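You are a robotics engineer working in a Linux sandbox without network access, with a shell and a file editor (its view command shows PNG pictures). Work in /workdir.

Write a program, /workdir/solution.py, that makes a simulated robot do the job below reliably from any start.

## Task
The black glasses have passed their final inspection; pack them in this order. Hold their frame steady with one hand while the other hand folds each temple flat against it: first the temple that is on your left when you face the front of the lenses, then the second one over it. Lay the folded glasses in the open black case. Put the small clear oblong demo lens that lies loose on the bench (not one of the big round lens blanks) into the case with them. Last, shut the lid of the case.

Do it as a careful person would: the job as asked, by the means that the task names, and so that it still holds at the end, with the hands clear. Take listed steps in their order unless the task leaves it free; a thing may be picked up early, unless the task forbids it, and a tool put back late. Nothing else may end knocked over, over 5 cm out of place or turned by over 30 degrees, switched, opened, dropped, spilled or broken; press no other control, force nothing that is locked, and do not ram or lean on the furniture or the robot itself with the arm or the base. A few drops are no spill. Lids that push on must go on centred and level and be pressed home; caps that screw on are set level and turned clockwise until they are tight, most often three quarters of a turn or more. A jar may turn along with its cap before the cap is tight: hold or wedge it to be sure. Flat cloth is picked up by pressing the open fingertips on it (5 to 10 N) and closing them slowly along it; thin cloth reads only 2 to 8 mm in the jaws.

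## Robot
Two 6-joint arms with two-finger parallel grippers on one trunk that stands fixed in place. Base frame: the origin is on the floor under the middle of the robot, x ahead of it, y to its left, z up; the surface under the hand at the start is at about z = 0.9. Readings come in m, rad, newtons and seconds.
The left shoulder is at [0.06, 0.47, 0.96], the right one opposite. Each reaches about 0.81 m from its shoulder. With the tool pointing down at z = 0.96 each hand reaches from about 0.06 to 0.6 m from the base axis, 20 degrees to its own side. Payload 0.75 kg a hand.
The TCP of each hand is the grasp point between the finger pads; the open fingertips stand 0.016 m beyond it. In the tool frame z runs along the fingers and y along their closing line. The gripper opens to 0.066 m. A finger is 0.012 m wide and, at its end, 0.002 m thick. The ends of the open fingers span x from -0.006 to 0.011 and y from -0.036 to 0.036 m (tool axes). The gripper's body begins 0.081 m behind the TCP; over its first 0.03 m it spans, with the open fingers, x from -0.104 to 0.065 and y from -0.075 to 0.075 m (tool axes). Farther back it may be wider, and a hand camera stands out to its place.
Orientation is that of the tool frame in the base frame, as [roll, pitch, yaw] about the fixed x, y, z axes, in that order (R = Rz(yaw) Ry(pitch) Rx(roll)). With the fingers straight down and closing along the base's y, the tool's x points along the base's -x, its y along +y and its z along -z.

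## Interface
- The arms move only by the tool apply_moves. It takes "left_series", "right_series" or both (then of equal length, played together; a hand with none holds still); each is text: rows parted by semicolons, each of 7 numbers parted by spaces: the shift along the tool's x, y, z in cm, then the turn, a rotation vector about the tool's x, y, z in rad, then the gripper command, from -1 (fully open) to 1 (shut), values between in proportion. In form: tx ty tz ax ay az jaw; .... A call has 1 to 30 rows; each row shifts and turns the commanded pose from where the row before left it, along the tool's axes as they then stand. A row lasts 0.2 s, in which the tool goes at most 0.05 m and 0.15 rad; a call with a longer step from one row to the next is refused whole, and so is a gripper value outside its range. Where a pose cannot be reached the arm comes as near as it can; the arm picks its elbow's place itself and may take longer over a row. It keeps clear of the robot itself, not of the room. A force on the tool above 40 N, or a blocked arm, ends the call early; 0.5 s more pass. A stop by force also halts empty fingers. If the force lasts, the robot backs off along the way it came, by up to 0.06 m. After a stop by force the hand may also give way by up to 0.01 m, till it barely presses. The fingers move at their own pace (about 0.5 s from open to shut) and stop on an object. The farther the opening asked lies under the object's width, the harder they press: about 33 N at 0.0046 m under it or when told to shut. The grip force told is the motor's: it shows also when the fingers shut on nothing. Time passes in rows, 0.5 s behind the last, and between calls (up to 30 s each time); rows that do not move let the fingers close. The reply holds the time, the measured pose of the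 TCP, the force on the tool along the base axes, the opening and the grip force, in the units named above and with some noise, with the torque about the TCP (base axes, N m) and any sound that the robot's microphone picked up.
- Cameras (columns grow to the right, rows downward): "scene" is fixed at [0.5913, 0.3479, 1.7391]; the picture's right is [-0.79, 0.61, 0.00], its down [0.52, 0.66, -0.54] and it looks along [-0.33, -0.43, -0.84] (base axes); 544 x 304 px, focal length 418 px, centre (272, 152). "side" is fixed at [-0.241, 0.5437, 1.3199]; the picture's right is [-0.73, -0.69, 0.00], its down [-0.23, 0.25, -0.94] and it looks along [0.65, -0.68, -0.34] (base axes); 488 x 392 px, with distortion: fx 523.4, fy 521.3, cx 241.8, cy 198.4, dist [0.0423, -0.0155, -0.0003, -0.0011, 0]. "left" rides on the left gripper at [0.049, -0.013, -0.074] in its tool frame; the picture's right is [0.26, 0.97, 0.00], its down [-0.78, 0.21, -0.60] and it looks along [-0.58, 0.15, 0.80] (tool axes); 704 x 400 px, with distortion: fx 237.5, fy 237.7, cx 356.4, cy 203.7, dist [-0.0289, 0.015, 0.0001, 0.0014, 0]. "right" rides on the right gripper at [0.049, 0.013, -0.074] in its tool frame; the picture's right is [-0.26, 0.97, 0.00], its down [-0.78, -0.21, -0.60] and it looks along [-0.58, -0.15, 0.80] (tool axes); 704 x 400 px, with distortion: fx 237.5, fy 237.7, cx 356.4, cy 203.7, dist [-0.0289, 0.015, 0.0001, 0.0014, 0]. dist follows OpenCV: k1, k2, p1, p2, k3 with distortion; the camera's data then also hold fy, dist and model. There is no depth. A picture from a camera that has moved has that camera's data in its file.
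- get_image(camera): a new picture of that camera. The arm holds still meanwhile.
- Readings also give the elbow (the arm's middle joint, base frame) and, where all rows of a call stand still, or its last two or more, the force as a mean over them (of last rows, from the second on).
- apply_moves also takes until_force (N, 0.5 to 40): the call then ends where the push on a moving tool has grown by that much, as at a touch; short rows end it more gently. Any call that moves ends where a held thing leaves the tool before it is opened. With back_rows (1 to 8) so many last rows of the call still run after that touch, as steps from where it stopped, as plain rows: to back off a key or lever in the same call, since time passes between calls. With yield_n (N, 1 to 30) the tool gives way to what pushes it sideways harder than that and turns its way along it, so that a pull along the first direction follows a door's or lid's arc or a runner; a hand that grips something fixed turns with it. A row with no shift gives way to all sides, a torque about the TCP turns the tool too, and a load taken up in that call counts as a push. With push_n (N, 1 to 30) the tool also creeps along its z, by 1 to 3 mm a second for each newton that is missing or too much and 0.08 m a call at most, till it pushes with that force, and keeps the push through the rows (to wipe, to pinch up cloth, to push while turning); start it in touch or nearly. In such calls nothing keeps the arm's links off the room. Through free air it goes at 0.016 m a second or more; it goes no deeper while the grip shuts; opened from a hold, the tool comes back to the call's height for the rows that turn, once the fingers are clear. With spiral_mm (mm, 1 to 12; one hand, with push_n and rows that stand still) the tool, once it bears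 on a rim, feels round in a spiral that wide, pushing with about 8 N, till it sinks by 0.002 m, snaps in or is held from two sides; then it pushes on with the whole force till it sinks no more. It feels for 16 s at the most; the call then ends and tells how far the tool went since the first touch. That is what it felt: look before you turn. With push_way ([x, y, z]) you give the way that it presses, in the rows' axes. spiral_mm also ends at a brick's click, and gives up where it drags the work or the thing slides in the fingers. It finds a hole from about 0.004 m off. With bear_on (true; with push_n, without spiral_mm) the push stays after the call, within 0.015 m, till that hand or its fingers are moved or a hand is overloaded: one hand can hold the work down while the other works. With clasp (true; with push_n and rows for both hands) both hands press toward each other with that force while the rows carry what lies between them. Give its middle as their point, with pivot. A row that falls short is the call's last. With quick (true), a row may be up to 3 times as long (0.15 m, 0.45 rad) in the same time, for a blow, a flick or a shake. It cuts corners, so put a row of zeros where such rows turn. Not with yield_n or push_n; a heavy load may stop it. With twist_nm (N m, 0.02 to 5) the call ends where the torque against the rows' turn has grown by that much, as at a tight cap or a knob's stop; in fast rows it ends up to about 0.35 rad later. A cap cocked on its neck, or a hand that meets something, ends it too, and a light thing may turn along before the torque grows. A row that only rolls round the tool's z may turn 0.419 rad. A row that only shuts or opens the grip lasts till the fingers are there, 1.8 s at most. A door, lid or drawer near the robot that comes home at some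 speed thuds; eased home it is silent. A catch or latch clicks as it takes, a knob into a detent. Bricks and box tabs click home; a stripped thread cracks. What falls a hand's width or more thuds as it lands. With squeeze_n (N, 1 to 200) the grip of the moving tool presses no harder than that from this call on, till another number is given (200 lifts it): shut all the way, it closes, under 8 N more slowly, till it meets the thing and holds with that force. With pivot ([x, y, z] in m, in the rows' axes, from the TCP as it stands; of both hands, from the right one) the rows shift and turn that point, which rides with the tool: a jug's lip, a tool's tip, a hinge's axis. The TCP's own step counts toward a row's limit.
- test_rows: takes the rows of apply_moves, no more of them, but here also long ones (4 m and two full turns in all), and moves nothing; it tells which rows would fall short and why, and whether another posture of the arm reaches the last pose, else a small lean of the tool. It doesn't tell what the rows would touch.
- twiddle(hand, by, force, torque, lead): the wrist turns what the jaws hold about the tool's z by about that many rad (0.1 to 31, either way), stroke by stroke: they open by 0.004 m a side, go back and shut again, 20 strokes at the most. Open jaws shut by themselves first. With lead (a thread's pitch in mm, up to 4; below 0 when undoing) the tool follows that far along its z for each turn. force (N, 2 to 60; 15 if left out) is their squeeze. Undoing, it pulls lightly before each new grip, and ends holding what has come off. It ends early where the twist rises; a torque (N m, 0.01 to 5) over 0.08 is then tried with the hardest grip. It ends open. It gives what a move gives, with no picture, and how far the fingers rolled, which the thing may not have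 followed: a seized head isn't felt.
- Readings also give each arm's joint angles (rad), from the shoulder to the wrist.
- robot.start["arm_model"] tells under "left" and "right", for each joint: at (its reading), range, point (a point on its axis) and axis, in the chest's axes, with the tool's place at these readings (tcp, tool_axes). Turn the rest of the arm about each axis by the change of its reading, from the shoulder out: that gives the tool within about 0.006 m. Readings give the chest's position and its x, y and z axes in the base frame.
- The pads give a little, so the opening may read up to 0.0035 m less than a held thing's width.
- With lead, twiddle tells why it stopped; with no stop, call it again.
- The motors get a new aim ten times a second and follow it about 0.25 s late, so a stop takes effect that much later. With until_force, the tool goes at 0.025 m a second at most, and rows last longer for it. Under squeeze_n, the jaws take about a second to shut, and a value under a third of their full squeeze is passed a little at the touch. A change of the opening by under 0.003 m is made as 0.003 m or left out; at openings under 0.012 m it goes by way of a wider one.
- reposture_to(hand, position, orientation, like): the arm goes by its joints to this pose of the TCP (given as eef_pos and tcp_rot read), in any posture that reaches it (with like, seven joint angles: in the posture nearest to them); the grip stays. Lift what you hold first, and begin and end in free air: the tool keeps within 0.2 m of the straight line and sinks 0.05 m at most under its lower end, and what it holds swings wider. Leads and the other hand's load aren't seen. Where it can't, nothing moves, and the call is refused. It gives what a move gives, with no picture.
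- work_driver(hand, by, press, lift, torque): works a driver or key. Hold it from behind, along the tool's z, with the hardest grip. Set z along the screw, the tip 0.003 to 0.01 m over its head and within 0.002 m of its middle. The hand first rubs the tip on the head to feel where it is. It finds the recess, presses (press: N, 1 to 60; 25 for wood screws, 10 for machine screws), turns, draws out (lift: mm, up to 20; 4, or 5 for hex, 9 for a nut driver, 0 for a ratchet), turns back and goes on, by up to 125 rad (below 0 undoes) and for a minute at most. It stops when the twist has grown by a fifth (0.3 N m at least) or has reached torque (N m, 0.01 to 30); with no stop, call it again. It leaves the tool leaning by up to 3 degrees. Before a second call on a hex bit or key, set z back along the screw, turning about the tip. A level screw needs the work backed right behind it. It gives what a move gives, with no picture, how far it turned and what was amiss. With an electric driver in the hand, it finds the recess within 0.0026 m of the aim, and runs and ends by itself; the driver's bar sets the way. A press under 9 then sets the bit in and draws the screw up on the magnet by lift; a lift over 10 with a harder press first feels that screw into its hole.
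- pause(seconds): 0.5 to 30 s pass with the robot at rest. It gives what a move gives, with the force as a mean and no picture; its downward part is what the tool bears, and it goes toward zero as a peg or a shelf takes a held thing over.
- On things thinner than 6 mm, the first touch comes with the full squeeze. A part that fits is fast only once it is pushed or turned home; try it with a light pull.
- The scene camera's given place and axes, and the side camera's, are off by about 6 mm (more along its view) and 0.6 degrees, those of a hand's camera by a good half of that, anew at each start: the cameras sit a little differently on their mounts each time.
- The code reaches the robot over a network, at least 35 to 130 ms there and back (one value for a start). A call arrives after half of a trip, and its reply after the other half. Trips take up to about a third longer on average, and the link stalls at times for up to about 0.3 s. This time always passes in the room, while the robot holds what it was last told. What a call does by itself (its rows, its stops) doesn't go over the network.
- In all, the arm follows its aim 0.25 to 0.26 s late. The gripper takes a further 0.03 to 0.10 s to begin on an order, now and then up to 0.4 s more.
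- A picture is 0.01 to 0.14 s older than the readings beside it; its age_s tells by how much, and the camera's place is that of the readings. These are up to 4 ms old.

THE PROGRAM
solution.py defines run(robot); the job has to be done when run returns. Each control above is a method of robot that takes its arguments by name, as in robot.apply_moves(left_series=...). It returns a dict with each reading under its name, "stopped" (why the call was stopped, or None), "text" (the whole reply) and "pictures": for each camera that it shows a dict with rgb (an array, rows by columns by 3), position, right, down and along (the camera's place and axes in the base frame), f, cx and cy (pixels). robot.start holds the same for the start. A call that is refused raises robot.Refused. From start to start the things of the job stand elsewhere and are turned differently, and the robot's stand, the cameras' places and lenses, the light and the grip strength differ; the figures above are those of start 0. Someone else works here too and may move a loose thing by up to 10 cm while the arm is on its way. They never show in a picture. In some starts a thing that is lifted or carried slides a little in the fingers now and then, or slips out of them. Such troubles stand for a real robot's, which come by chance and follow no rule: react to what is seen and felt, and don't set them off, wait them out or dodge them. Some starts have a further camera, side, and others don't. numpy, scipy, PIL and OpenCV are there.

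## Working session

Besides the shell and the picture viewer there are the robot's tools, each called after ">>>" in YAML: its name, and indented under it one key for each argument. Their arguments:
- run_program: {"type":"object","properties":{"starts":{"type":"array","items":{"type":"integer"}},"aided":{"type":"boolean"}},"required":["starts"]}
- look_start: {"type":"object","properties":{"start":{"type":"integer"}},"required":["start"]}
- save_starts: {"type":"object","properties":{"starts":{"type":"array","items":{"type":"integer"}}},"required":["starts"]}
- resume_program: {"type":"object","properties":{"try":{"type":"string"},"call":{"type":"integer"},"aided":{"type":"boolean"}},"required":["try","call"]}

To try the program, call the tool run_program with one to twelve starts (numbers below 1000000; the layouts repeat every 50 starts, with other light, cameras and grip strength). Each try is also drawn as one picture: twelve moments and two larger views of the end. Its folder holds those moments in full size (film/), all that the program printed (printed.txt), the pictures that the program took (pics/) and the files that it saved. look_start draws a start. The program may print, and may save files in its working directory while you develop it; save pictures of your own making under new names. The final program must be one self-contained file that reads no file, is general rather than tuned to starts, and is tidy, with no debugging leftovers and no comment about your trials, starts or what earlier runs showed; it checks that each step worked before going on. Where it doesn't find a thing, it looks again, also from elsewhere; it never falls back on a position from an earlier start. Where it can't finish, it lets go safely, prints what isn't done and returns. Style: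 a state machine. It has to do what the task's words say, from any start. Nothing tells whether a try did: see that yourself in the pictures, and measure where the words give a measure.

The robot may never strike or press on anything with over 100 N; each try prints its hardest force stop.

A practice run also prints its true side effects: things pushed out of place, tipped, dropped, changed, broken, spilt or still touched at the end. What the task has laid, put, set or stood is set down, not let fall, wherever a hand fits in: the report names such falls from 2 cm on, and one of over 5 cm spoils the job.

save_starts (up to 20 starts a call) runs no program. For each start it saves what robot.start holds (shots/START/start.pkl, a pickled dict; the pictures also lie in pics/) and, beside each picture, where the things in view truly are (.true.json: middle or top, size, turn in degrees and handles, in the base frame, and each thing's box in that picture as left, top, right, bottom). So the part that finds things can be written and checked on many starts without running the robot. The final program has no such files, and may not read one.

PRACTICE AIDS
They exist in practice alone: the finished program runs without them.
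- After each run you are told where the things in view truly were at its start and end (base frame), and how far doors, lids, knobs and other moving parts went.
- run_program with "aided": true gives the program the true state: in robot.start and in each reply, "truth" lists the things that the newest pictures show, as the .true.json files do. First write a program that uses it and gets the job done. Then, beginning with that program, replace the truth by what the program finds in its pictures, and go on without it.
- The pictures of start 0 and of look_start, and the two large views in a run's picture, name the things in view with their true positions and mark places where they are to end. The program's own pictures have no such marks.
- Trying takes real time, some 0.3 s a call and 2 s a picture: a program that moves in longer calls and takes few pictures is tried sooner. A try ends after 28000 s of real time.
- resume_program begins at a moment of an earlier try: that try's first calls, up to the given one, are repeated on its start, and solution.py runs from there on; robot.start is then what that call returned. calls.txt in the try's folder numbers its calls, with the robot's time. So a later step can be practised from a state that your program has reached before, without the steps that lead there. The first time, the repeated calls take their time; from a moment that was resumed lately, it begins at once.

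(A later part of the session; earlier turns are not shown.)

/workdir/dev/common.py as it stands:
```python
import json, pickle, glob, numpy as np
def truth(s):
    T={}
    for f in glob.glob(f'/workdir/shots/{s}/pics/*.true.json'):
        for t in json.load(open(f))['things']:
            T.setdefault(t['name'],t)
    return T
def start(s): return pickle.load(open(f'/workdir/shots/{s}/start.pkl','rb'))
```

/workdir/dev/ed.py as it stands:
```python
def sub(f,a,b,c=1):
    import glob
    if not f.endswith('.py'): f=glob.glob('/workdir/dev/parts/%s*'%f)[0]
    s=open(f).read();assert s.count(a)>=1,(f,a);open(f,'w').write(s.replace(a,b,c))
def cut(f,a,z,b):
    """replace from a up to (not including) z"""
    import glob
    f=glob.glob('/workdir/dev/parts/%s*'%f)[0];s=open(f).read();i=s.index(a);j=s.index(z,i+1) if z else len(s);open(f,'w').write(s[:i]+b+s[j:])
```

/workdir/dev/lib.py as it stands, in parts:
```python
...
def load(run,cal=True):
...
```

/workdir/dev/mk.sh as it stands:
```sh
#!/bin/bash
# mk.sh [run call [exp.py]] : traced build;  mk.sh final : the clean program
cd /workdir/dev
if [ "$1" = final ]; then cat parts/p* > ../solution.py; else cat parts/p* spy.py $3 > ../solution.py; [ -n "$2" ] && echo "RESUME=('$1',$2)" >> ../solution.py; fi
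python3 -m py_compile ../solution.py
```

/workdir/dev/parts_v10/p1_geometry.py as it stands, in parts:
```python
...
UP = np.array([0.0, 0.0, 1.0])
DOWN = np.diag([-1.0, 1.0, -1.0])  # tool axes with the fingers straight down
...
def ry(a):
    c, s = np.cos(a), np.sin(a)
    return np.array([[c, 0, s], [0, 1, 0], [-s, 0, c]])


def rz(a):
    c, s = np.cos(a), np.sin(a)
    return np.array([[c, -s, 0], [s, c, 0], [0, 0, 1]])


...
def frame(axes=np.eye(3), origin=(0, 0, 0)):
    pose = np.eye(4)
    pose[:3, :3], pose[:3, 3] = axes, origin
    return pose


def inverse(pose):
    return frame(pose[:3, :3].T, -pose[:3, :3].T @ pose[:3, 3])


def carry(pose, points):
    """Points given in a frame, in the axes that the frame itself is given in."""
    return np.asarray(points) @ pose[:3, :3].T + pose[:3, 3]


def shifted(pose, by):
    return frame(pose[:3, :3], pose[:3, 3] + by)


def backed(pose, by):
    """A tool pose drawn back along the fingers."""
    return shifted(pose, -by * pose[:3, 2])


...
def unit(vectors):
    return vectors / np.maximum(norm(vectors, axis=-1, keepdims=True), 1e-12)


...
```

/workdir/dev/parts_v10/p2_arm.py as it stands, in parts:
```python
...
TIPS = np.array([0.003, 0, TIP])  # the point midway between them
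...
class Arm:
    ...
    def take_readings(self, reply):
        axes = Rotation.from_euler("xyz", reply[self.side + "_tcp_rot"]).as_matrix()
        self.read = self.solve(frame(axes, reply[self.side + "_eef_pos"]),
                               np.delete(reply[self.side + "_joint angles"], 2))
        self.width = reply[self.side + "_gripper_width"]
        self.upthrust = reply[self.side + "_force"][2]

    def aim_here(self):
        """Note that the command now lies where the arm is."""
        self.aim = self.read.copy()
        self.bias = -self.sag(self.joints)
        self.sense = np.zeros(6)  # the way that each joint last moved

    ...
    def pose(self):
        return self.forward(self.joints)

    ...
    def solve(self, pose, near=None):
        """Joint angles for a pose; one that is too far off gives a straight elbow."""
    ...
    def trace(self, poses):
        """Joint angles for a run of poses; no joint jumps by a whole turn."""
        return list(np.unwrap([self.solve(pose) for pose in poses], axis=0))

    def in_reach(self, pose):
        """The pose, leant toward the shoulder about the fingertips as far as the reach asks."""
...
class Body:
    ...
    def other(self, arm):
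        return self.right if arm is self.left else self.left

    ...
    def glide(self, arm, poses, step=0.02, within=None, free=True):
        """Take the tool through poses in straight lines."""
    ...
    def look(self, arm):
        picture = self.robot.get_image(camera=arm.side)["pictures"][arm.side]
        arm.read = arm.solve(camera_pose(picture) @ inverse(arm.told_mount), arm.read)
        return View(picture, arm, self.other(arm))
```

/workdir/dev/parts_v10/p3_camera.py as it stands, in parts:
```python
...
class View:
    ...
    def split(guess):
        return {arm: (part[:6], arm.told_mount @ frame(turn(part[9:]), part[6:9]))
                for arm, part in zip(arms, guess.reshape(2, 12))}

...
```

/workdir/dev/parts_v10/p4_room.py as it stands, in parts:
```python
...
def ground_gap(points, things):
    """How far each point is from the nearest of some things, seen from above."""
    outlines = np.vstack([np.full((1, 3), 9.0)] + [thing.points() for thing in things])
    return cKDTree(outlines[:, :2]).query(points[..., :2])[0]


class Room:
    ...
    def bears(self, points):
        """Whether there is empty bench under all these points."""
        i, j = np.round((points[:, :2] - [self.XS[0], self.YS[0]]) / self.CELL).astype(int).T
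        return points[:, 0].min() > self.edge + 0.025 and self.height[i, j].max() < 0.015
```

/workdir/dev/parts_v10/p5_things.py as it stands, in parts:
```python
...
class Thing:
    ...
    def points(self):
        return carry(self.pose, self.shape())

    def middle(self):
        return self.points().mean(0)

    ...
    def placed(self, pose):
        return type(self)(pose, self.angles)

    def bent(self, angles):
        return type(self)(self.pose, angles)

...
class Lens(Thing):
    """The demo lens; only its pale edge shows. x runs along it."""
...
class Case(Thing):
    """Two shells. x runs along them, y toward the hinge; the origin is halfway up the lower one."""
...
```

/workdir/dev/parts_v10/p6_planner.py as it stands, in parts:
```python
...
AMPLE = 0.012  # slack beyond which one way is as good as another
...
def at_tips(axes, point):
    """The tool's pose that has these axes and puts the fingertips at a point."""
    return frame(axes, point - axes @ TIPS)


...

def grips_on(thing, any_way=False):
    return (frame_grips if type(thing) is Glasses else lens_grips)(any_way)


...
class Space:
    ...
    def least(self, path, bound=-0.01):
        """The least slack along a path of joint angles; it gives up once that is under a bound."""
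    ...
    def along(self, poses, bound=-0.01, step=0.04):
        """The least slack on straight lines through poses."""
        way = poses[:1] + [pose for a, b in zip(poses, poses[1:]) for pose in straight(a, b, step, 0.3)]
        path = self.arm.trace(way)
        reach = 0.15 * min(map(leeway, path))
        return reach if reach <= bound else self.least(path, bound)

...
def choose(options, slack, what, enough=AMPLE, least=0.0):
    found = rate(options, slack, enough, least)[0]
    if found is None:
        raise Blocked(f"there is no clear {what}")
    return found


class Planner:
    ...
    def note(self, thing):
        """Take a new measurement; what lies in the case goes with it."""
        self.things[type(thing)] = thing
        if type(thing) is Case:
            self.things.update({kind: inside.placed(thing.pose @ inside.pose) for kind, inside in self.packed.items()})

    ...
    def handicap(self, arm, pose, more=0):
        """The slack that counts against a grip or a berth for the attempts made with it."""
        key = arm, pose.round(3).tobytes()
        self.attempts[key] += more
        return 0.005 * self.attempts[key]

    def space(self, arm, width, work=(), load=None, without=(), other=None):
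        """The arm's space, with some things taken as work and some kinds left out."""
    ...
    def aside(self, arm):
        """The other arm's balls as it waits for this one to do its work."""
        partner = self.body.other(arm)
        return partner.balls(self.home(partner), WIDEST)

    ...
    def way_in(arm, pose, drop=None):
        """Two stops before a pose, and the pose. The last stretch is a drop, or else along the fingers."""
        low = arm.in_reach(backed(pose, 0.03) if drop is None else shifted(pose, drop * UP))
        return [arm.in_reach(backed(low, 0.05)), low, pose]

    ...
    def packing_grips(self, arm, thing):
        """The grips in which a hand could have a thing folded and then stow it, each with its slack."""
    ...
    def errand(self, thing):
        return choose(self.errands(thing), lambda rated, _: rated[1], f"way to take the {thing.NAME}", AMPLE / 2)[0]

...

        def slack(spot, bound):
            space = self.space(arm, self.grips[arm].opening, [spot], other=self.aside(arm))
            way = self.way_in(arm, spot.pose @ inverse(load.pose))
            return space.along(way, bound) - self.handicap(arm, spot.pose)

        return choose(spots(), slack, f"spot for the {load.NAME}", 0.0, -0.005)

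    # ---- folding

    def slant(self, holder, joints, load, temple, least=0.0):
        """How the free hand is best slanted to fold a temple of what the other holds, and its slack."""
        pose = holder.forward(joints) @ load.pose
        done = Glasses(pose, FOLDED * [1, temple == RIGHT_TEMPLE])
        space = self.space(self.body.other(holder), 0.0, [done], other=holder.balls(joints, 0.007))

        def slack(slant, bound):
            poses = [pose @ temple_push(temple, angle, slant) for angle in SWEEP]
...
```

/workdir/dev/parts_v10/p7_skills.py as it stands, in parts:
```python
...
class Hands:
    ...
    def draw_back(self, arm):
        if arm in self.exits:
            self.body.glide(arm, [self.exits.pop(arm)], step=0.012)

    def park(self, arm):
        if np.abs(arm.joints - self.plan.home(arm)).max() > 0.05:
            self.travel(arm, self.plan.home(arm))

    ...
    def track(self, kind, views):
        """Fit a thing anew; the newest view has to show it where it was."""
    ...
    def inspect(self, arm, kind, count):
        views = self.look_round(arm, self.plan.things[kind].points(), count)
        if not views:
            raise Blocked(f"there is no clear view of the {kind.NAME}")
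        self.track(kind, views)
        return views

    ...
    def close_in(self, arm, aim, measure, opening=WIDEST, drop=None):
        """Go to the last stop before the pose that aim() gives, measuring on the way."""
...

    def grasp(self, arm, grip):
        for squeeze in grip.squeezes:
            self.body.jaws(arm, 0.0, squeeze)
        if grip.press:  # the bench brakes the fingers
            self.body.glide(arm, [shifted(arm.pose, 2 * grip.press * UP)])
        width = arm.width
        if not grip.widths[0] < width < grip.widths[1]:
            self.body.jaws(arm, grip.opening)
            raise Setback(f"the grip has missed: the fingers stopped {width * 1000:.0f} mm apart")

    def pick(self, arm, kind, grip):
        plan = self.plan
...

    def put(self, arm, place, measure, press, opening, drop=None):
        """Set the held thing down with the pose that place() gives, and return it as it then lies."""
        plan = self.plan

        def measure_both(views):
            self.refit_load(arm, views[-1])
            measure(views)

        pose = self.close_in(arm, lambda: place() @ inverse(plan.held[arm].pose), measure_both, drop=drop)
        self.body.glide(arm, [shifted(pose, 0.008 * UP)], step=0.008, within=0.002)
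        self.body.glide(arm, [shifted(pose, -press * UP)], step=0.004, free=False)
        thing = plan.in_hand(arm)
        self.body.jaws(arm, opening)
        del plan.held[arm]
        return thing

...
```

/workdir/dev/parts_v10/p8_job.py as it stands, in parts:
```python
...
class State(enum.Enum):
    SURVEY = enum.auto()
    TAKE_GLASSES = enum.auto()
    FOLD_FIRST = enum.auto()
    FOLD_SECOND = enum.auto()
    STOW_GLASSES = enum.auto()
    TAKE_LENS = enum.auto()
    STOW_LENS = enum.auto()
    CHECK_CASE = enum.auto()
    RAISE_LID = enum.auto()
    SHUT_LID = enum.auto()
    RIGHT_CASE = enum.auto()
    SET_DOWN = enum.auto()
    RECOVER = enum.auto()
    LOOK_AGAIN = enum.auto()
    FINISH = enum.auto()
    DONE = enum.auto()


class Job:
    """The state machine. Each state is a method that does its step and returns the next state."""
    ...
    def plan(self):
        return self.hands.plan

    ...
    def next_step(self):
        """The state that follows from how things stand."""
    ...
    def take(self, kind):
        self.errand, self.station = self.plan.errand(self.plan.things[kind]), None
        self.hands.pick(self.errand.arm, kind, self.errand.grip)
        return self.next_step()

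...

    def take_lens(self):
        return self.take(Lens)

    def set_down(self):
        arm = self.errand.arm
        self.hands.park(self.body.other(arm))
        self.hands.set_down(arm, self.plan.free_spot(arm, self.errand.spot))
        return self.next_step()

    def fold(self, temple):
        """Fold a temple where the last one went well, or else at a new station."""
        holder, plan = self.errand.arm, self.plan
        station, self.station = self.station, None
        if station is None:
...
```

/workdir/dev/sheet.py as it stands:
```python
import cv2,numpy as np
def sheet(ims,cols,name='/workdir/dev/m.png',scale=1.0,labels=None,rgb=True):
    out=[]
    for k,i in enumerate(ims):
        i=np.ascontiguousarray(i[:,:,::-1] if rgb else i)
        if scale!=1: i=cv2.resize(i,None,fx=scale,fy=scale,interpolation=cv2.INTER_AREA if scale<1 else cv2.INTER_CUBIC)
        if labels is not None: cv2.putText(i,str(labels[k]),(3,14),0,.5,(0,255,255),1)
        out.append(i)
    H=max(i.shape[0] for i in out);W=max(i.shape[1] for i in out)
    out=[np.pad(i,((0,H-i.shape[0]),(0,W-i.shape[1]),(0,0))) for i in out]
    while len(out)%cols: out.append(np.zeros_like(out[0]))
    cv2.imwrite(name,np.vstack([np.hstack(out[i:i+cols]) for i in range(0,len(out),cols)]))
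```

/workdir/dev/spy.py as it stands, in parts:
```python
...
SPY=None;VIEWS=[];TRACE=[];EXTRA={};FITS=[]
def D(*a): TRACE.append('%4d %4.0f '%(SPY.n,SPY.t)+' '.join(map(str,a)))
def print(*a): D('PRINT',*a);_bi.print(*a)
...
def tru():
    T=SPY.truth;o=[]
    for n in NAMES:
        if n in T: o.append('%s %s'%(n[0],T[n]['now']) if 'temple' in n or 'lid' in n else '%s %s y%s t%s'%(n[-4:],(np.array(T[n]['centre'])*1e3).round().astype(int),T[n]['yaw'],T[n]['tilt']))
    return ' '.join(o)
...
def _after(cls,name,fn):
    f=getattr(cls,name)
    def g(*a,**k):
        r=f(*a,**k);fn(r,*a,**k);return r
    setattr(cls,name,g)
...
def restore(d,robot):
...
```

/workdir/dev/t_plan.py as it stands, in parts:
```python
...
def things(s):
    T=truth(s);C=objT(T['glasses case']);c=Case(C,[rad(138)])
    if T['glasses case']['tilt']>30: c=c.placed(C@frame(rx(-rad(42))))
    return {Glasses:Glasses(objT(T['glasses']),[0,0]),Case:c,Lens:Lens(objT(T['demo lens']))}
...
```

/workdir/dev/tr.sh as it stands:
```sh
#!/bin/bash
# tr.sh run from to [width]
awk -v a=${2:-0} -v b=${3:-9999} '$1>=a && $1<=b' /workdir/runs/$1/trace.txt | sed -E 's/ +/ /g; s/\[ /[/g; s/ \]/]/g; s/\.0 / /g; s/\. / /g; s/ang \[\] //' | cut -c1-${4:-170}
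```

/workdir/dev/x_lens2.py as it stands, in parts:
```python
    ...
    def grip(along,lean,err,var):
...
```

```bash
cd /workdir/dev; cat > e_drag.py <<'E'
from ed import *
sub('p6','''def grips_on(thing''','''def lens_touches():
    """In the lens's frame: shut fingertips on top of it, leaning every way."""
    places = [(0, 0), (0.016, 0), (-0.016, 0), (0, 0.008), (0, -0.008)]
    for place, lean, bearing, roll in itertools.product(
            places, rad([15, 30, 45]), rad(np.arange(0, 360, 45)), rad([0, 90, 180, 270])):
        yield at_tips(rz(bearing) @ ry(lean) @ rz(roll) @ DOWN, [*place, 0.003])


def grips_on(thing''')
sub('p6','''    # ---- folding
''','''    def hemmed_in(self, lens):
        return ground_gap(lens.points(), [self.things[Case]]).min() < 0.02

    def escapes(self, lens):
        """The shifts that take the lens away from the case and onto open bench, the shortest first."""
        case = self.things[Case]
        shell = carry(case.pose, case.shell(Case.BASE[-1:]))
        away = unit((lens.middle() - shell[np.argmin(norm(shell - lens.middle(), axis=1))]) * [1, 1, 0])
        for far, veer in itertools.product(np.arange(0.03, 0.16, 0.02), rad([0, 30, -30, 60, -60, 85, -85])):
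            moved = lens.placed(shifted(lens.pose, far * rz(veer) @ away))
            if self.room.bears(moved.points()) and not self.hemmed_in(moved):
                yield moved.middle() - lens.middle()

    def drag(self, lens):
        """An arm, its touch on the lens, and the shift that draws the lens out from beside the case."""
        spaces = {arm: self.space(arm, 0.0, [lens], other=self.aside(arm)) for arm in self.body.arms}
        touches = [(arm, touch) for touch, arm in itertools.product(lens_touches(), spaces)
                   if spaces[arm].least([arm.solve(lens.pose @ touch)], 0.0) > 0]

        def slack(option, bound):
            shift, (arm, touch) = option
            end = shifted(lens.pose @ touch, shift)
            way = self.way_in(arm, lens.pose @ touch) + [end, arm.in_reach(backed(end, 0.03))]
            return spaces[arm].along(way, bound, 0.02) - self.handicap(arm, touch)

        options = itertools.product(itertools.islice(self.escapes(lens), 4), touches)
        shift, (arm, touch) = choose(options, slack, "way to draw the demo lens out", AMPLE / 3)
        return arm, touch, shift

    # ---- folding
''')
E
PYTHONPATH=. python3 e_drag.py
cat > t_drag.py <<'E'
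# offline: lens at random places round the case: grip / drag / neither
from lib import *
import time
rng=np.random.default_rng(int(sys.argv[1]));runs=sorted(glob.glob('/workdir/runs/04[0-3]_start*'));res=[];t0=time.time()
while time.time()-t0<float(sys.argv[2]):
    r=runs[rng.integers(len(runs))]
    n=[l.split()[0] for l in open(r+'/trace.txt') if l.split()[2:3]==['TAKE_LENS']]
    if not n: continue
    job=restore(pickle.load(open(r+'/state_%s.pkl'%n[0],'rb')),None);plan=job.plan
    if Lens not in plan.things or Case not in plan.things: continue
    c=plan.things[Case];L=plan.things[Lens]
    while 1:
        p=np.array([rng.uniform(-.14,.14),rng.uniform(-.09,.16),0]);w=carry(c.pose,p)
        l=L.placed(frame(rz(rng.uniform(0,6.28)),[w[0],w[1],L.pose[2,3]]))
        q=carry(inverse(c.pose),l.points());rim=(Case.RIM*[.93,.85]).astype(np.float32)
        if max(cv2.pointPolygonTest(rim,(float(x),float(y)),True) for x,y,_ in q)<0 and plan.hemmed_in(l): break
    if w[0]<plan.room.edge+.02 or not plan.room.bears(l.points()+[.01,0,0]): continue
    plan.things[Lens]=l;out='';t1=time.time()
    for m in (.012,.004,0):
        plan.room.margin=m
        try: plan.errand(l);out+='G'
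        except Blocked: out+='-'
        t2=time.time()
        try: a,t,s=plan.drag(l);out+='D '
        except Blocked: out+='- '
        dt=time.time()-t2
        if 'G' in out: break
    res.append((p[0],p[1],out,dt));
pickle.dump(res,open('drag_%s.pkl'%sys.argv[1],'wb'))
E
(python3 t_drag.py 1 420 & python3 t_drag.py 2 420; wait) 2>&1 | tail; python3 - <<'E'
import pickle,collections,numpy as np
R=sum((pickle.load(open(f'/workdir/dev/drag_{i}.pkl','rb')) for i in (1,2)),[])
print(len(R),collections.Counter(r[2] for r in R).most_common(),'max dt',max(r[3] for r in R))
for r in R:
    if 'G' not in r[2] and 'D' not in r[2]: print(round(r[0]*1e3),round(r[1]*1e3),end=' | ')
E
```

```text
435 [('GD ', 189), ('-D -D -D ', 73), ('-- -- -- ', 70), ('-D GD ', 45), ('-D -D GD ', 21), ('-- -D -D ', 21), ('-- -- -D ', 11), ('-- G- ', 2), ('-- -D GD ', 2), ('-- GD ', 1)] max dt 0.5494430065155029
-12 57 | -61 116 | -35 66 | 54 118 | 16 53 | 11 132 | -60 62 | -109 21 | 12 66 | -47 55 | -77 116 | 91 69 | 22 73 | -5 98 | 12 70 | 45 56 | 28 54 | 15 51 | 41 90 | -15 72 | 62 82 | 51 76 | 28 72 | -11 46 | 66 75 | -13 61 | -29 53 | -32 98 | -68 83 | 55 61 | -11 81 | 4 56 | -121 8 | -35 54 | 67 76 | -72 139 | 21 64 | 13 108 | 25 67 | -87 28 | -19 59 | -21 75 | -13 90 | -92 98 | -18 78 | 77 77 | 44 61 | 40 58 | -45 73 | 13 67 | -72 86 | -70 63 | -23 58 | -106 24 | -48 110 | -96 25 | -10 108 | -19 66 | 14 110 | -24 99 | 25 48 | -24 54 | -22 59 | 53 75 | -17 62 | 41 77 | 70 119 | -74 70 | 105 76 | 13 54 | 
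```

```bash
cd /workdir/dev; cat > t_drag2.py <<'E'
# offline: lens deep under the lid; does raising the lid help?
from lib import *
import time
rng=np.random.default_rng(int(sys.argv[1]));runs=sorted(glob.glob('/workdir/runs/04[0-3]_start*'));res=[];t0=time.time()
while time.time()-t0<float(sys.argv[2]):
    r=runs[rng.integers(len(runs))]
    n=[l.split()[0] for l in open(r+'/trace.txt') if l.split()[2:3]==['TAKE_LENS']]
    if not n: continue
    job=restore(pickle.load(open(r+'/state_%s.pkl'%n[0],'rb')),None);plan=job.plan
    if Lens not in plan.things or Case not in plan.things: continue
    c=plan.things[Case];L=plan.things[Lens]
    while 1:
        p=np.array([rng.uniform(-.08,.08),rng.uniform(.04,.09),0]);w=carry(c.pose,p)
        l=L.placed(frame(rz(rng.uniform(0,6.28)),[w[0],w[1],L.pose[2,3]]))
        q=carry(inverse(c.pose),l.points());rim=(Case.RIM*[.93,.85]).astype(np.float32)
        if max(cv2.pointPolygonTest(rim,(float(x),float(y)),True) for x,y,_ in q)<0 and plan.hemmed_in(l): break
    if w[0]<plan.room.edge+.02 or not plan.room.bears(l.points()+[.01,0,0]): continue
    plan.things[Lens]=l;out=''
    for ang in (138,100,76):
        plan.room.margin=.004;plan.note(c.bent([rad(ang)]))
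        try: plan.errand(l);out+='G'
        except Blocked: out+='-'
        try: a,t,s=plan.drag(l);out+='D'
        except Blocked: out+='-'
        out+='S ' if any(plan.packing_grips(a,l) for a in job.body.arms) else '- '
    res.append(out)
for k,v in collections.Counter(res).most_common(12): print(v,k)
print(len(res))
E
(python3 t_drag2.py 1 200 >o1 & python3 t_drag2.py 2 200 >o2; wait) 2>&1 | tail; paste o1 o2
```

```text
24 --S --S --S 	17 --S --S --S 
12 -DS -DS -DS 	12 -DS -DS GDS 
11 --S -DS -DS 	12 -DS -DS -DS 
6 -DS -DS GDS 	7 -DS GDS GDS 
6 -DS GDS GDS 	5 --S -DS -DS 
3 GDS GDS GDS 	4 --S --S -DS 
2 -DS -DS -D- 	2 --S -DS GDS 
2 --S -DS -D- 	2 GDS GDS GDS 
1 --S --S -DS 	1 GDS -DS GDS 
1 GDS -DS GDS 	1 GDS GDS -DS 
1 -DS -DS --S 	1 GDS -DS -DS 
1 GDS -DS -DS 	1 -DS GDS -DS 
71	68
```

```bash
cd /workdir/dev; cat > e_drag2.py <<'E'
from ed import *
sub('p7','''        if grip.press:
            self.body.glide(arm, [backed(pose, 0.008)], step=0.008, within=0.002)
            for press in grip.press * np.array([1, 1.7, 2.4, 3.1]):
                self.body.glide(arm, [shifted(pose, -press * UP)], step=0.005, free=False)
                if arm.upthrust > 11:
                    break
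        else:
''','''        if grip.press:
            self.bear_down(arm, pose, grip.press)
        else:
''')
sub('p7','''    def grasp(self, arm, grip):
''','''    def bear_down(self, arm, pose, press):
        """Aim ever farther below a pose till the fingertips are felt to bear on something; returns that aim."""
        self.body.glide(arm, [backed(pose, 0.008)], step=0.008, within=0.002)
        for depth in press * np.array([1, 1.7, 2.4, 3.1]):
            self.body.glide(arm, [shifted(pose, -depth * UP)], step=0.005, free=False)
            if arm.upthrust > 11:
                break
        return shifted(pose, -depth * UP)

    def grasp(self, arm, grip):
''')
sub('p7','''    def put(self, arm, place''','''    def drag(self, arm, touch, shift):
        """Slide the lens over the bench under the shut fingertips, and see where it has got to."""
        plan = self.plan
        self.park(self.body.other(arm))
        plan.handicap(arm, touch, 1)
        pose = self.close_in(arm, lambda: plan.things[Lens].pose @ touch, lambda views: self.track(Lens, views), 0.0)
        pressed = self.bear_down(arm, pose, 0.002)
        try:
            self.body.glide(arm, [pressed, shifted(pressed, shift)], step=0.006, free=False)
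        finally:
            self.exits[arm] = arm.in_reach(backed(arm.pose, 0.03))
        plan.note(Lens(shifted(plan.things[Lens].pose, shift), Lens.AS_FOUND))
        self.inspect(arm, Lens, 2)

    def put(self, arm, place''')
sub('p8','''    STOW_LENS = enum.auto()
''','''    FREE_LENS = enum.auto()
    STOW_LENS = enum.auto()
''')
sub('p8','''    def take_lens(self):
        return self.take(Lens)
''','''    def take_lens(self):
        try:
            return self.take(Lens)
        except Blocked:
            if Lens in self.plan.things and self.plan.hemmed_in(self.plan.things[Lens]):
                return State.FREE_LENS
            raise

    def free_lens(self):
        """Draw out a lens that lies too close by the case, or under its lid, to be gripped."""
        self.hands.drag(*self.plan.drag(self.plan.things[Lens]))
        return self.next_step()
''')
E
PYTHONPATH=. python3 e_drag2.py
cat >> spy.py <<'E'
_after(Planner,'drag',lambda r,s,l:D('  drag',r[0].side,'lean %.0f'%np.degrees(np.arccos(-r[1][2,2])),'at',(carry(r[1],TIPS)*1e3).round(),'shift',(r[2]*1e3).round()))
_after(Hands,'bear_down',lambda r,s,a,p,pr:D('  bear depth %.1f'%(1e3*(p[2,3]-r[2,3])),'F %.1f'%a.upthrust,'tips',(carry(a.pose,TIPS)*1e3).round(1),'|',tru()))
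E
cat > x_re.py <<'E'

_restore=restore
def restore(d,robot):
    job=_restore(d,robot)
    for a in job.body.arms: a.take_readings(robot.start);a.aim_here()
    job.hands.exits={}
    p=job.plan;p.missing[Lens]=p.missing[Lens].placed(shifted(p.missing[Lens].pose,[.07,-.02,0]))
    return job
E
./mk.sh 046_start1191 169 x_re.py; sed -n '/    def __init__(self, pose/,+4p' parts/p5*
```

```text
    def __init__(self, pose, angles=()):
        self.pose, self.angles = pose, np.array(angles, float)
        self.support, self.probes = 0.0, 0

    @property
```

>>> resume_program:
  try: "045_start1191"
  call: 175
  aided: true

```text
start 1191: the program ran to its end; ended at 628 s after 209 calls; force stops 0; side effects: none; picture: runs/047_start1191/film.png
truly, at the start (base frame, m): glasses middle [0.383, -0.04, 0.918], turned -93.0 degrees; left temple middle [0.459, 0.026, 0.907], turned to -0.0 degrees (shut 0.0, open 89.0); right temple middle [0.451, -0.113, 0.907], turned to 0.0 degrees (shut 0.0, open 89.0); black glasses case top [0.414, 0.128, 0.903], turned -156.0 degrees; demo lens middle [0.411, -0.175, 0.902], turned -58.0 degrees; glasses case middle [0.414, 0.127, 0.915], turned -156.0 degrees; black case lid middle [0.446, 0.058, 0.946], turned to 138.0 degrees (shut 0.0, open 138.0); spray button middle [0.57, 0.114, 0.982], slid to -0.0 (shut 0.0, open 0.005); lens spray middle [0.57, 0.114, 0.938], turned -90.0 degrees; lens envelope middle [0.547, -0.07, 0.9], turned -91.0 degrees; lens envelope middle [0.548, 0.022, 0.9], turned -92.0 degrees; lid middle [0.656, 0.05, 1.037], turned -82.0 degrees; precision screwdriver middle [0.609, 0.072, 0.904], turned -29.0 degrees; rinse bottle middle [0.656, 0.05, 0.97], turned -82.0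 degrees
truly, at the end (base frame, m): glasses middle [0.411, 0.185, 0.921], turned -175.0 degrees; left temple middle [0.413, 0.174, 0.91], turned to 89.0 degrees (shut 0.0, open 89.0); right temple middle [0.41, 0.17, 0.91], turned to 85.2 degrees (shut 0.0, open 89.0); black glasses case top [0.41, 0.178, 0.903], turned -176.0 degrees; demo lens middle [0.412, 0.159, 0.911], turned 5.0 degrees; glasses case middle [0.41, 0.176, 0.915], turned -176.0 degrees; black case lid middle [0.41, 0.177, 0.944], turned to 0.2 degrees (shut 0.0, open 138.0); lens cloth middle [0.362, -0.575, 0.901], its own corners [[0.35, -0.501, 0.903], [0.298, -0.615, 0.902], [0.373, -0.647, 0.903], [0.423, -0.534, 0.9]], 97% lying open; order card middle [0.541, -0.467, 1.148], turned -89.0 degrees; paper towel middle [0.467, 0.641, 0.902], its own corners [[0.383, 0.753, 0.904], [0.374, 0.535, 0.901], [0.55, 0.527, 0.9], [0.56, 0.746, 0.9]], 100% lying open; spray button middle [0.57, 0.114, 0.982], slid to -0.0 (shut 0.0, open 0.005); lens spray middle [0.57, 0.114, 0.938], turned -90.0 degrees
truly, parts that move: left temple turns from 0 (shut) to 89 (open) degrees: -0 at the start, -0 to 89 on the way, 89 at the end; right temple turns from 0 (shut) to 89 (open) degrees: 0 at the start, 0 to 85.2 on the way, 85.2 at the end; black case lid turns from 0 (shut) to 138 (open) degrees: 138 at the start, 0.2 to 138 on the way, 0.2 at the end; spray button slides from 0 (shut) to 5 (open) mm: -0 at the start, -0 to -0 on the way, -0 at the end; pliers handle turns from 0 (shut) to 30 (open) degrees: 0 at the start, 0 to 0 on the way, 0 at the end
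FREE_LENS: lost track of the demo lens: seen elsewhere
TAKE_LENS: a move was cut short: stopped in row 4 (left hand): the held thing left the tool; the commanded pose is now the measured one
RECOVER: lost track of the demo lens: slipped out of the fingers
RAISE_LID: lost track of the case: not seen in place
The glasses and the lens are packed, and the case is shut.
```

```bash
cd /workdir/dev; ./tr.sh 047_start1191 169 330 175 | grep -v "load" | head -60
```

```text
 169 297 RECOVER cpu 1 | sses [411 155 921] y-168 t0 l 88.9 r 85.1 lens [300 77 902] y-63 t0 case [414 142 915] y-168 t0 b 138.0
 181 314 track Case [414.1 144 917.] rot [0.4 0.5 -169.] ang [138.2] sup 0.71/504 newest 0.71/176
 200 348 found Lens [372.3 63.9 901.8] rot [-0.1 -0.1 -51.9] sup 0.83/206
 200 348 TAKE_LENS cpu 3 | sses [412 155 921] y-169 t0 l 89 r 85.1 lens [370 61 902] y-53 t0 case [413 141 915] y-169 t0 b 138.0
 200 348 FREE_LENS cpu 3 | sses [412 155 921] y-169 t0 l 89 r 85.1 lens [370 61 902] y-53 t0 case [413 141 915] y-169 t0 b 138.0
 200 348 drag right lean 45 at [16 0 3.] shift [-37 -60 0.]
 202 352 track Lens [371.3 62.4 903.4] rot [-0.1 0.3 -52.4] sup 0.64/80 newest 0.64/80
 204 354 track Lens [371.3 62.2 904.2] rot [-0 0.8 -52.4] sup 0.59/148 newest 0.48/68
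 209 360 bear depth 6.2 F 9.8 tips [382.5 51.2 909.] | sses [412 155 921] y-169 t0 l 89 r 85.1 lens [372 67 902] y-53 t0 case [413 141 915] y-169 t0 b 138.0
 215 370 lose Lens [367 59.6 903.] rot [0.2 0.1 127.4] sup 0.86/80 seen elsewhere
 215 370 PRINT FREE_LENS: lost track of the demo lens: seen elsewhere
 215 370 RECOVER cpu 4 | sses [412 155 921] y-169 t0 l 89 r 85.1 lens [366 60 902] y-53 t0 case [413 141 915] y-169 t0 b 138.0
 228 391 track Case [414.4 144.5 916.9] rot [0.4 0.3 -169.1] ang [138.3] sup 0.73/506 newest 0.63/154
 247 423 found Lens [367.8 61.1 902.4] rot [0.3 0.1 128.1] sup 0.84/202
 247 423 TAKE_LENS cpu 6 | sses [412 155 921] y-169 t0 l 89 r 85.1 lens [366 60 902] y-53 t0 case [413 141 915] y-169 t0 b 138.0
 247 423 errand left lean 30 
 250 433 track Lens [367.8 61.1 902.4] rot [0.3 0.1 128.1] sup 0.84/202 newest 0.10/80
 253 436 track Lens [367.8 61.1 902.4] rot [0.3 0.1 128.1] sup 0.84/202 newest 0.05/80
 255 438 bear depth 3.5 F 16.1 tips [373.3 64.8 905.5] | sses [412 155 921] y-169 t0 l 89 r 85.1 lens [366 60 902] y-53 t0 case [413 141 915] y-169 t0 b 138.0
 261 451 grasp left 0.0505
 262 452 STOPPED stopped in row 4 (left hand): the held thing left the tool; the commanded pose is now the measured one
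 262 452 PRINT TAKE_LENS: a move was cut short: stopped in row 4 (left hand): the held thing left the tool; the commanded pose is now the measured one
 262 452 RECOVER cpu 7 | sses [411 150 921] y-162 t0 l 89 r 85.2 lens [339 36 902] y4 t0 case [414 136 915] y-161 t0 b 116.8
 263 452 lose Lens [352.5 51.6 940.4] rot [1 0.1 127.3] sup 0.00/0 slipped out of the fingers
 263 452 PRINT RECOVER: lost track of the demo lens: slipped out of the fingers
 263 452 RECOVER cpu 8 | sses [411 150 921] y-162 t0 l 89 r 85.2 lens [339 36 902] y4 t0 case [414 136 915] y-161 t0 b 116.8
 275 466 found Lens [339.3 37.6 904.3] rot [-0 0.1 -176.1] sup 0.65/240
 275 466 TAKE_LENS cpu 8 | sses [411 149 921] y-160 t0 l 89 r 85.2 lens [339 36 902] y4 t0 case [414 136 915] y-159 t0 b 112.5
 275 466 errand right lean 30 Lens [310 -0 902.5] rot [0 0 180.] sup 0.00/0
 278 478 track Lens [340.1 35.8 904.2] rot [0 0.1 -176.1] sup 0.86/80 newest 0.86/80
 281 480 track Lens [340.1 35.8 904.3] rot [0.2 0.2 -175.9] sup 0.90/160 newest 0.89/80
 289 489 bear depth 6 F 11.6 tips [347.3 37.3 905.1] | sses [411 149 921] y-160 t0 l 89 r 85.2 lens [339 36 902] y4 t0 case [414 136 915] y-159 t0 b 112.5
 293 495 grasp right 0.0312
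 295 496 SET_DOWN cpu 9 | sses [411 149 921] y-160 t0 l 89 r 85.2 lens [324 34 936] y4 t0 case [414 136 915] y-159 t0 b 112.5
 304 504 track Lens [311.6 0.7 903.9] rot [-0.2 0.3 -179.7] sup 0.91/80 newest 0.91/80
 304 504 TAKE_LENS cpu 9 | sses [411 149 921] y-160 t0 l 89 r 85.2 lens [310 1 902] y0 t0 case [414 136 915] y-159 t0 b 112.5
 304 504 errand left lean 0 
 308 516 track Lens [310.4 2.7 903.9] rot [-0.1 0.3 179.8] sup 0.83/80 newest 0.83/80
 311 518 track Lens [310.4 2.7 903.7] rot [-0 0.4 179.9] sup 0.87/160 newest 0.86/80
 313 521 bear depth 3.5 F 15.1 tips [311.4 2.3 902.3] | sses [411 149 921] y-160 t0 l 89 r 85.2 lens [310 1 902] y0 t0 case [414 136 915] y-159 t0 b 112.5
 317 527 grasp left 0.0509
 319 528 STOW_LENS cpu 10 | sses [411 149 921] y-160 t0 l 89 r 85.2 lens [308 2 944] y0 t1 case [414 136 915] y-159 t0 b 112.5
 321 532 track Case [414.2 138.5 916.3] rot [-0.8 0.4 -159.4] ang [141.1] sup 0.77/112 newest 0.77/112
 323 533 track Case [413.9 138.4 917.1] rot [-1.4 0.4 -159.3] ang [143.3] sup 0.71/211 newest 0.61/96
 327 539 CHECK_CASE cpu 10 | sses [411 149 921] y-160 t0 l 89 r 85.2 lens [418 124 911] y22 t20 case [414 136 915] y-159 t0 b 112.5
```

```bash
cd /workdir/dev; cat > x_dr.py <<'E'

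def _exp(job):
    h=job.hands;plan=h.plan;arm=job.body.left;sgn=-1
    for lean,roll,off,press in EXPS:
        L=plan.things[Lens];shift=np.array([0,sgn*0.04,0]);sgn=-sgn
        if L.pose[1,3]>.05: shift=np.array([0,-.04,0])
        if L.pose[1,3]<.02: shift=np.array([0,.04,0])
        opts=[]
        for b in rad(np.arange(0,360,30)):
            t=at_tips(rz(b)@ry(rad(lean))@rz(rad(roll))@DOWN,[0,0,.003]);out=-t[:3,2]*[1,1,0]
            t=shifted(t,[np.sign(out[0]+1e-9)*off,0,0]);P=L.pose@t
            s=plan.space(arm,0.,[L]).along(plan.way_in(arm,P)+[shifted(P,shift)])
            if s>0.003: opts.append((unit(-P[:3,2]*[1,1,0])@unit(shift),b,t))
        if not opts: D('none',lean,roll);continue
        al,b,t=max(opts,key=lambda o:o[0]);c0=np.array(SPY.truth['demo lens']['centre'])
        try:
            pose=h.close_in(arm,lambda:plan.things[Lens].pose@t,lambda v:h.track(Lens,v),0.0)
            pressed=h.bear_down(arm,pose,press);job.body.look(arm);n=SPY.n;c1=np.array(SPY.truth['demo lens']['centre'])
            job.body.glide(arm,[pressed,shifted(pressed,shift)],step=.006,free=False);F=arm.upthrust;job.body.look(arm)
            h.exits[arm]=arm.in_reach(backed(arm.pose,.03));h.draw_back(arm);job.body.look(arm)
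            T=SPY.truth['demo lens'];c2=np.array(T['centre'])
            D('EXP',lean,roll,off,press,'align %.1f'%al,'n',n,'press move',((c1-c0)*1e3).round(),'drag',((c2-c1)*1e3).round(),'want',shift*1e3,'F %.0f'%F,'tilt',T['tilt'])
        except Setback as e: D('EXP',lean,roll,off,'setback',e);h.draw_back(arm);T=SPY.truth['demo lens'];plan.missing.pop(Lens,None)
        plan.note(Lens(frame(rz(rad(T['yaw'])),[*T['centre'][:2],.9035])))
    return State.DONE
EXPS=[(0,0,0,.002),(15,0,0,.002),(30,0,0,.002),(30,90,0,.002),(30,180,0,.002),(45,180,0,.002),(45,90,0,.002),(15,0,.012,.002),(30,90,.012,.002),(30,180,.012,.002),(15,90,0,.001),(15,90,0,.0035)]
Job.take_lens=_exp
E
./mk.sh 046_start1191 175 x_dr.py
```

```text
(no output)
```

>>> resume_program:
  try: "046_start1191"
  call: 175
  aided: true

```text
start 1191: the program ran to its end; ended at 459 s after 140 calls; force stops 0; side effects: none; picture: runs/048_start1191/film.png
truly, at the start (base frame, m): glasses middle [0.383, -0.04, 0.918], turned -93.0 degrees; left temple middle [0.459, 0.026, 0.907], turned to -0.0 degrees (shut 0.0, open 89.0); right temple middle [0.451, -0.113, 0.907], turned to 0.0 degrees (shut 0.0, open 89.0); black glasses case top [0.414, 0.128, 0.903], turned -156.0 degrees; demo lens middle [0.411, -0.175, 0.902], turned -58.0 degrees; glasses case middle [0.414, 0.127, 0.915], turned -156.0 degrees; black case lid middle [0.446, 0.058, 0.946], turned to 138.0 degrees (shut 0.0, open 138.0); spray button middle [0.57, 0.114, 0.982], slid to -0.0 (shut 0.0, open 0.005); lens spray middle [0.57, 0.114, 0.938], turned -90.0 degrees; lens envelope middle [0.547, -0.07, 0.9], turned -91.0 degrees; lens envelope middle [0.548, 0.022, 0.9], turned -92.0 degrees;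 lid middle [0.656, 0.05, 1.037], turned -82.0 degrees; precision screwdriver middle [0.609, 0.072, 0.904], turned -29.0 degrees; rinse bottle middle [0.656, 0.05, 0.97], turned -82.0 degrees
truly, at the end (base frame, m): glasses middle [0.411, 0.155, 0.921], turned -168.0 degrees; left temple middle [0.415, 0.145, 0.91], turned to 88.9 degrees (shut 0.0, open 89.0); right temple middle [0.412, 0.14, 0.91], turned to 85.1 degrees (shut 0.0, open 89.0); black glasses case top [0.414, 0.144, 0.903], turned -168.0 degrees; demo lens middle [0.34, -0.001, 0.902], turned -59.0 degrees; glasses case middle [0.414, 0.142, 0.915], turned -168.0 degrees; black case lid middle [0.429, 0.068, 0.946], turned to 138.0 degrees (shut 0.0, open 138.0); lens envelope middle [0.548, 0.022, 0.9], turned -92.0 degrees; lens envelope middle [0.547, -0.07, 0.9], turned -91.0 degrees; spray button middle [0.57, 0.114, 0.982], slid to -0.0 (shut 0.0, open 0.005); precision screwdriver middle [0.609, 0.072, 0.904], turned -29.0 degrees; lens cloth middle [0.362, -0.575, 0.901], its own corners [[0.35, -0.501, 0.903], [0.298, -0.615, 0.902], [0.373, -0.647, 0.903], [0.423, -0.534, 0.9]], 97% lying open; order card middle [0.541, -0.467, 1.148], turned -89.0 degrees; rinse bottle middle [0.656, 0.05, 0.97], turned -82.0 degrees; pliers middle [0.633, -0.172, 0.905], turned -106.0 degrees; backing strip middle [0.634, -0.196, 0.9], turned -94.0 degrees
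truly, parts that move: left temple turns from 0 (shut) to 89 (open) degrees: -0 at the start, -0 to 89 on the way, 88.9 at the end; right temple turns from 0 (shut) to 89 (open) degrees: 0 at the start, 0 to 85.2 on the way, 85.1 at the end; black case lid turns from 0 (shut) to 138 (open) degrees: 138 at the start, 137.8 to 138 on the way, 138 at the end; spray button slides from 0 (shut) to 5 (open) mm: -0 at the start, -0 to -0 on the way, -0 at the end; pliers handle turns from 0 (shut) to 30 (open) degrees: 0 at the start, 0 to 0 on the way, 0 at the end
```

```bash
cd /workdir/dev; ./tr.sh 048_start1191 0 9999 150 | grep "EXP\|bear\|none\|Error\|STOP" | sed 's/| sses.*//'
```

```text
 182 311 bear depth 2 F 13.9 tips [299.1 79.5 906.9] 
 187 315 EXP 0 0 0 0.002 align -0.8 n 183 press move [0 0 0.] drag [3 -26 0.] want [0 -40 0.] F -2 tilt 0
 196 326 bear depth 4.8 F 12 tips [302.7 52.2 907.3] 
 201 330 EXP 15 0 0 0.002 align 0.8 n 197 press move [1 0 0.] drag [3 -35 0.] want [0 -40 0.] F 3 tilt 0
 208 340 bear depth 3.4 F 11.9 tips [308 17.7 909.1] 
 213 344 EXP 30 0 0 0.002 align 0.6 n 209 press move [2 -3 0.] drag [2 34 0.] want [0 40 0.] F 1 tilt 0
 223 355 bear depth 4.8 F 11.2 tips [311.3 49.6 907.4] 
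 228 359 EXP 30 90 0 0.002 align 0.9 n 224 press move [1 -1 0.] drag [1 21 0.] want [0 40 0.] F -0 tilt 0
 237 374 bear depth 3.4 F 16.7 tips [313.3 67.9 909.1] 
 242 378 EXP 30 180 0 0.002 align 0.9 n 238 press move [0 0 0.] drag [7 -35 0.] want [0 -40 0.] F 3 tilt 0
 251 390 bear depth 6.2 F 14.7 tips [322 30.9 910.8] 
 256 394 EXP 45 180 0 0.002 align 0.5 n 252 press move [5 -4 0.] drag [-1 38 0.] want [0 40 0.] F 2 tilt 0
 266 406 bear depth 4.8 F 13.7 tips [323.8 66.3 907.6] 
 271 409 EXP 45 90 0 0.002 align 0.5 n 267 press move [2 0 0.] drag [6 -34 0.] want [0 -40 0.] F 5 tilt 0
 281 423 bear depth 4.8 F 11.7 tips [327.5 44.6 906.4] 
 286 427 EXP 15 0 0.012 0.002 align 0.5 n 282 press move [1 -2 0.] drag [0 4 0.] want [0 40 0.] F -0 tilt 0
 293 437 bear depth 3.4 F 11.1 tips [327.6 44.9 906.7] 
 298 441 EXP 30 90 0.012 0.002 align 0 n 294 press move [2 -1 0.] drag [1 -37 0.] want [0 -40 0.] F 2 tilt 0
 310 455 bear depth 3.4 F 13.2 tips [330.9 4.7 908.4] 
 315 459 EXP 30 180 0.012 0.002 align 0 n 311 press move [3 -3 0.] drag [1 6 0.] want [0 40 0.] F -1 tilt 0
 315 459 none 15 90
 315 459 none 15 90
```

```bash
cd /workdir/dev; cat > e_drag3.py <<'E'
from ed import *
cut('p6','def lens_touches','def grips_on(thing','''def lens_touches():
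    """In the lens's frame: shut fingertips that lean every way, with their lower edge on top of it."""
    places = [(0, 0), (0.008, 0), (-0.008, 0), (0.015, 0), (-0.015, 0), (0, 0.007), (0, -0.007)]
    for place, lean, bearing, quarter in itertools.product(
            places, rad([15, 30, 45]), rad(np.arange(0, 360, 45)), range(4)):
        leant = rz(bearing) @ ry(lean)
        tips = [*place, 0.003] - leant[:, 0] * (0.002 if quarter % 2 else 0.0055)
        yield at_tips(leant @ rz(quarter * np.pi / 2) @ DOWN, tips)


''')
sub('p7','pressed = self.bear_down(arm, pose, 0.002)','pressed = shifted(self.bear_down(arm, pose, 0.002), -0.005 * UP)')
s=open('x_dr.py').read()
s=s.replace("t=at_tips(rz(b)@ry(rad(lean))@rz(rad(roll))@DOWN,[0,0,.003])","le=rz(b)@ry(rad(lean));t=at_tips(le@rz(rad(roll))@DOWN,[0,0,.003]-le[:,0]*(.002 if roll%180 else .0055))")
s=s.replace("pressed=h.bear_down(arm,pose,press)","pressed=shifted(h.bear_down(arm,pose,.002),-press*UP)").replace("if s>0.003","if s>0.001")
i=s.index('EXPS=[');j=s.index('\n',i)
s=s[:i]+"EXPS=[(15,0,0,.005),(30,90,0,.005),(30,180,0,.005),(45,180,0,.005),(45,90,0,.005),(15,0,.015,.005),(30,90,.015,.005),(30,180,.015,.005),(45,180,.015,.005),(45,90,.015,.005),(45,270,.015,.008),(30,180,.015,.008),(15,0,.015,.008),(30,90,.015,.008)]"+s[j:]
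open('x_dr.py','w').write(s)
E
PYTHONPATH=. python3 e_drag3.py; ./mk.sh 046_start1191 175 x_dr.py
```

```text
(no output)
```

>>> resume_program:
  try: "046_start1191"
  call: 175
  aided: true

```text
start 1191: the program ran to its end; ended at 534 s after 206 calls; force stops 0; side effects: none; picture: runs/049_start1191/film.png
truly, at the start (base frame, m): glasses middle [0.383, -0.04, 0.918], turned -93.0 degrees; left temple middle [0.459, 0.026, 0.907], turned to -0.0 degrees (shut 0.0, open 89.0); right temple middle [0.451, -0.113, 0.907], turned to 0.0 degrees (shut 0.0, open 89.0); black glasses case top [0.414, 0.128, 0.903], turned -156.0 degrees; demo lens middle [0.411, -0.175, 0.902], turned -58.0 degrees; glasses case middle [0.414, 0.127, 0.915], turned -156.0 degrees; black case lid middle [0.446, 0.058, 0.946], turned to 138.0 degrees (shut 0.0, open 138.0); spray button middle [0.57, 0.114, 0.982], slid to -0.0 (shut 0.0, open 0.005); lens spray middle [0.57, 0.114, 0.938], turned -90.0 degrees; lens envelope middle [0.547, -0.07, 0.9], turned -91.0 degrees; lens envelope middle [0.548, 0.022, 0.9], turned -92.0 degrees; lid middle [0.656, 0.05, 1.037], turned -82.0 degrees; precision screwdriver middle [0.609, 0.072, 0.904], turned -29.0 degrees; rinse bottle middle [0.656, 0.05, 0.97], turned -82.0 degrees
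truly, at the end (base frame, m): glasses middle [0.411, 0.155, 0.921], turned -168.0 degrees; left temple middle [0.415, 0.145, 0.91], turned to 88.9 degrees (shut 0.0, open 89.0); right temple middle [0.412, 0.14, 0.91], turned to 85.1 degrees (shut 0.0, open 89.0); black glasses case top [0.414, 0.144, 0.903], turned -168.0 degrees; demo lens middle [0.337, 0.025, 0.902], turned 5.0 degrees; glasses case middle [0.414, 0.142, 0.915], turned -168.0 degrees; black case lid middle [0.429, 0.068, 0.946], turned to 138.0 degrees (shut 0.0, open 138.0); lens envelope middle [0.548, 0.022, 0.9], turned -92.0 degrees; lens envelope middle [0.547, -0.07, 0.9], turned -91.0 degrees; spray button middle [0.57, 0.114, 0.982], slid to -0.0 (shut 0.0, open 0.005); lens cloth middle [0.362, -0.575, 0.901], its own corners [[0.35, -0.501, 0.903], [0.298, -0.615, 0.902], [0.373, -0.647, 0.903], [0.423, -0.534, 0.9]], 97% lying open; precision screwdriver middle [0.609, 0.072, 0.904], turned -29.0 degrees; order card middle [0.541, -0.467, 1.148], turned -89.0 degrees; rinse bottle middle [0.656, 0.05, 0.97], turned -82.0 degrees; pliers middle [0.633, -0.172, 0.905], turned -106.0 degrees; backing strip middle [0.634, -0.196, 0.9], turned -94.0 degrees
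truly, parts that move: left temple turns from 0 (shut) to 89 (open) degrees: -0 at the start, -0 to 88.9 on the way, 88.9 at the end; right temple turns from 0 (shut) to 89 (open) degrees: 0 at the start, 0 to 85.1 on the way, 85.1 at the end; black case lid turns from 0 (shut) to 138 (open) degrees: 138 at the start, 138 to 138 on the way, 138 at the end; spray button slides from 0 (shut) to 5 (open) mm: -0 at the start, -0 to -0 on the way, -0 at the end
```

```bash
cd /workdir/dev; ./tr.sh 049_start1191 0 9999 150 | grep "EXP\|none\|Error\|STOP" | sed 's/| sses.*//'
```

```text
 189 314 EXP 15 0 0 0.005 align 0.8 n 185 press move [1 0 0.] drag [3 -38 0.] want [0 -40 0.] F 5 tilt 0
 204 330 EXP 30 90 0 0.005 align 1 n 200 press move [1 -2 0.] drag [-2 30 0.] want [0 40 0.] F 2 tilt 0
 217 349 EXP 30 180 0 0.005 align 0.9 n 213 press move [1 1 0.] drag [2 -39 0.] want [0 -40 0.] F 6 tilt 0
 232 366 EXP 45 180 0 0.005 align 0.5 n 228 press move [2 -3 0.] drag [-2 35 0.] want [0 40 0.] F 3 tilt 0
 246 380 EXP 45 90 0 0.005 align 0.5 n 242 press move [3 0 0.] drag [6 -35 0.] want [0 -40 0.] F 7 tilt 0
 258 395 EXP 15 0 0.015 0.005 align 0.5 n 254 press move [0 -2 0.] drag [2 9 0.] want [0 40 0.] F -1 tilt 0
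 272 411 EXP 30 90 0.015 0.005 align 0.1 n 268 press move [1 0 0.] drag [3 -39 0.] want [0 -40 0.] F 6 tilt 0
 285 424 EXP 30 180 0.015 0.005 align 0.8 n 281 press move [-3 -3 0.] drag [3 19 0.] want [0 40 0.] F 1 tilt 0
 300 439 EXP 45 180 0.015 0.005 align 0.3 n 296 press move [1 -2 0.] drag [2 39 0.] want [0 40 0.] F 3 tilt 0
 314 455 EXP 45 90 0.015 0.005 align 0.6 n 310 press move [1 0 0.] drag [2 8 0.] want [0 40 0.] F -0 tilt 0
 329 472 EXP 45 270 0.015 0.008 align 0.6 n 325 press move [0 0 0.] drag [3 -38 0.] want [0 -40 0.] F 8 tilt 0
 344 495 EXP 30 180 0.015 0.008 align 0.4 n 340 press move [1 -2 0.] drag [2 5 0.] want [0 40 0.] F 1 tilt 0
 367 520 EXP 15 0 0.015 0.008 align 0.6 n 363 press move [1 -2 0.] drag [4 -34 0.] want [0 -40 0.] F 6 tilt 0
 381 534 EXP 30 90 0.015 0.008 align 0.5 n 377 press move [0 1 0.] drag [-1 40 0.] want [0 40 0.] F 4 tilt 0
```

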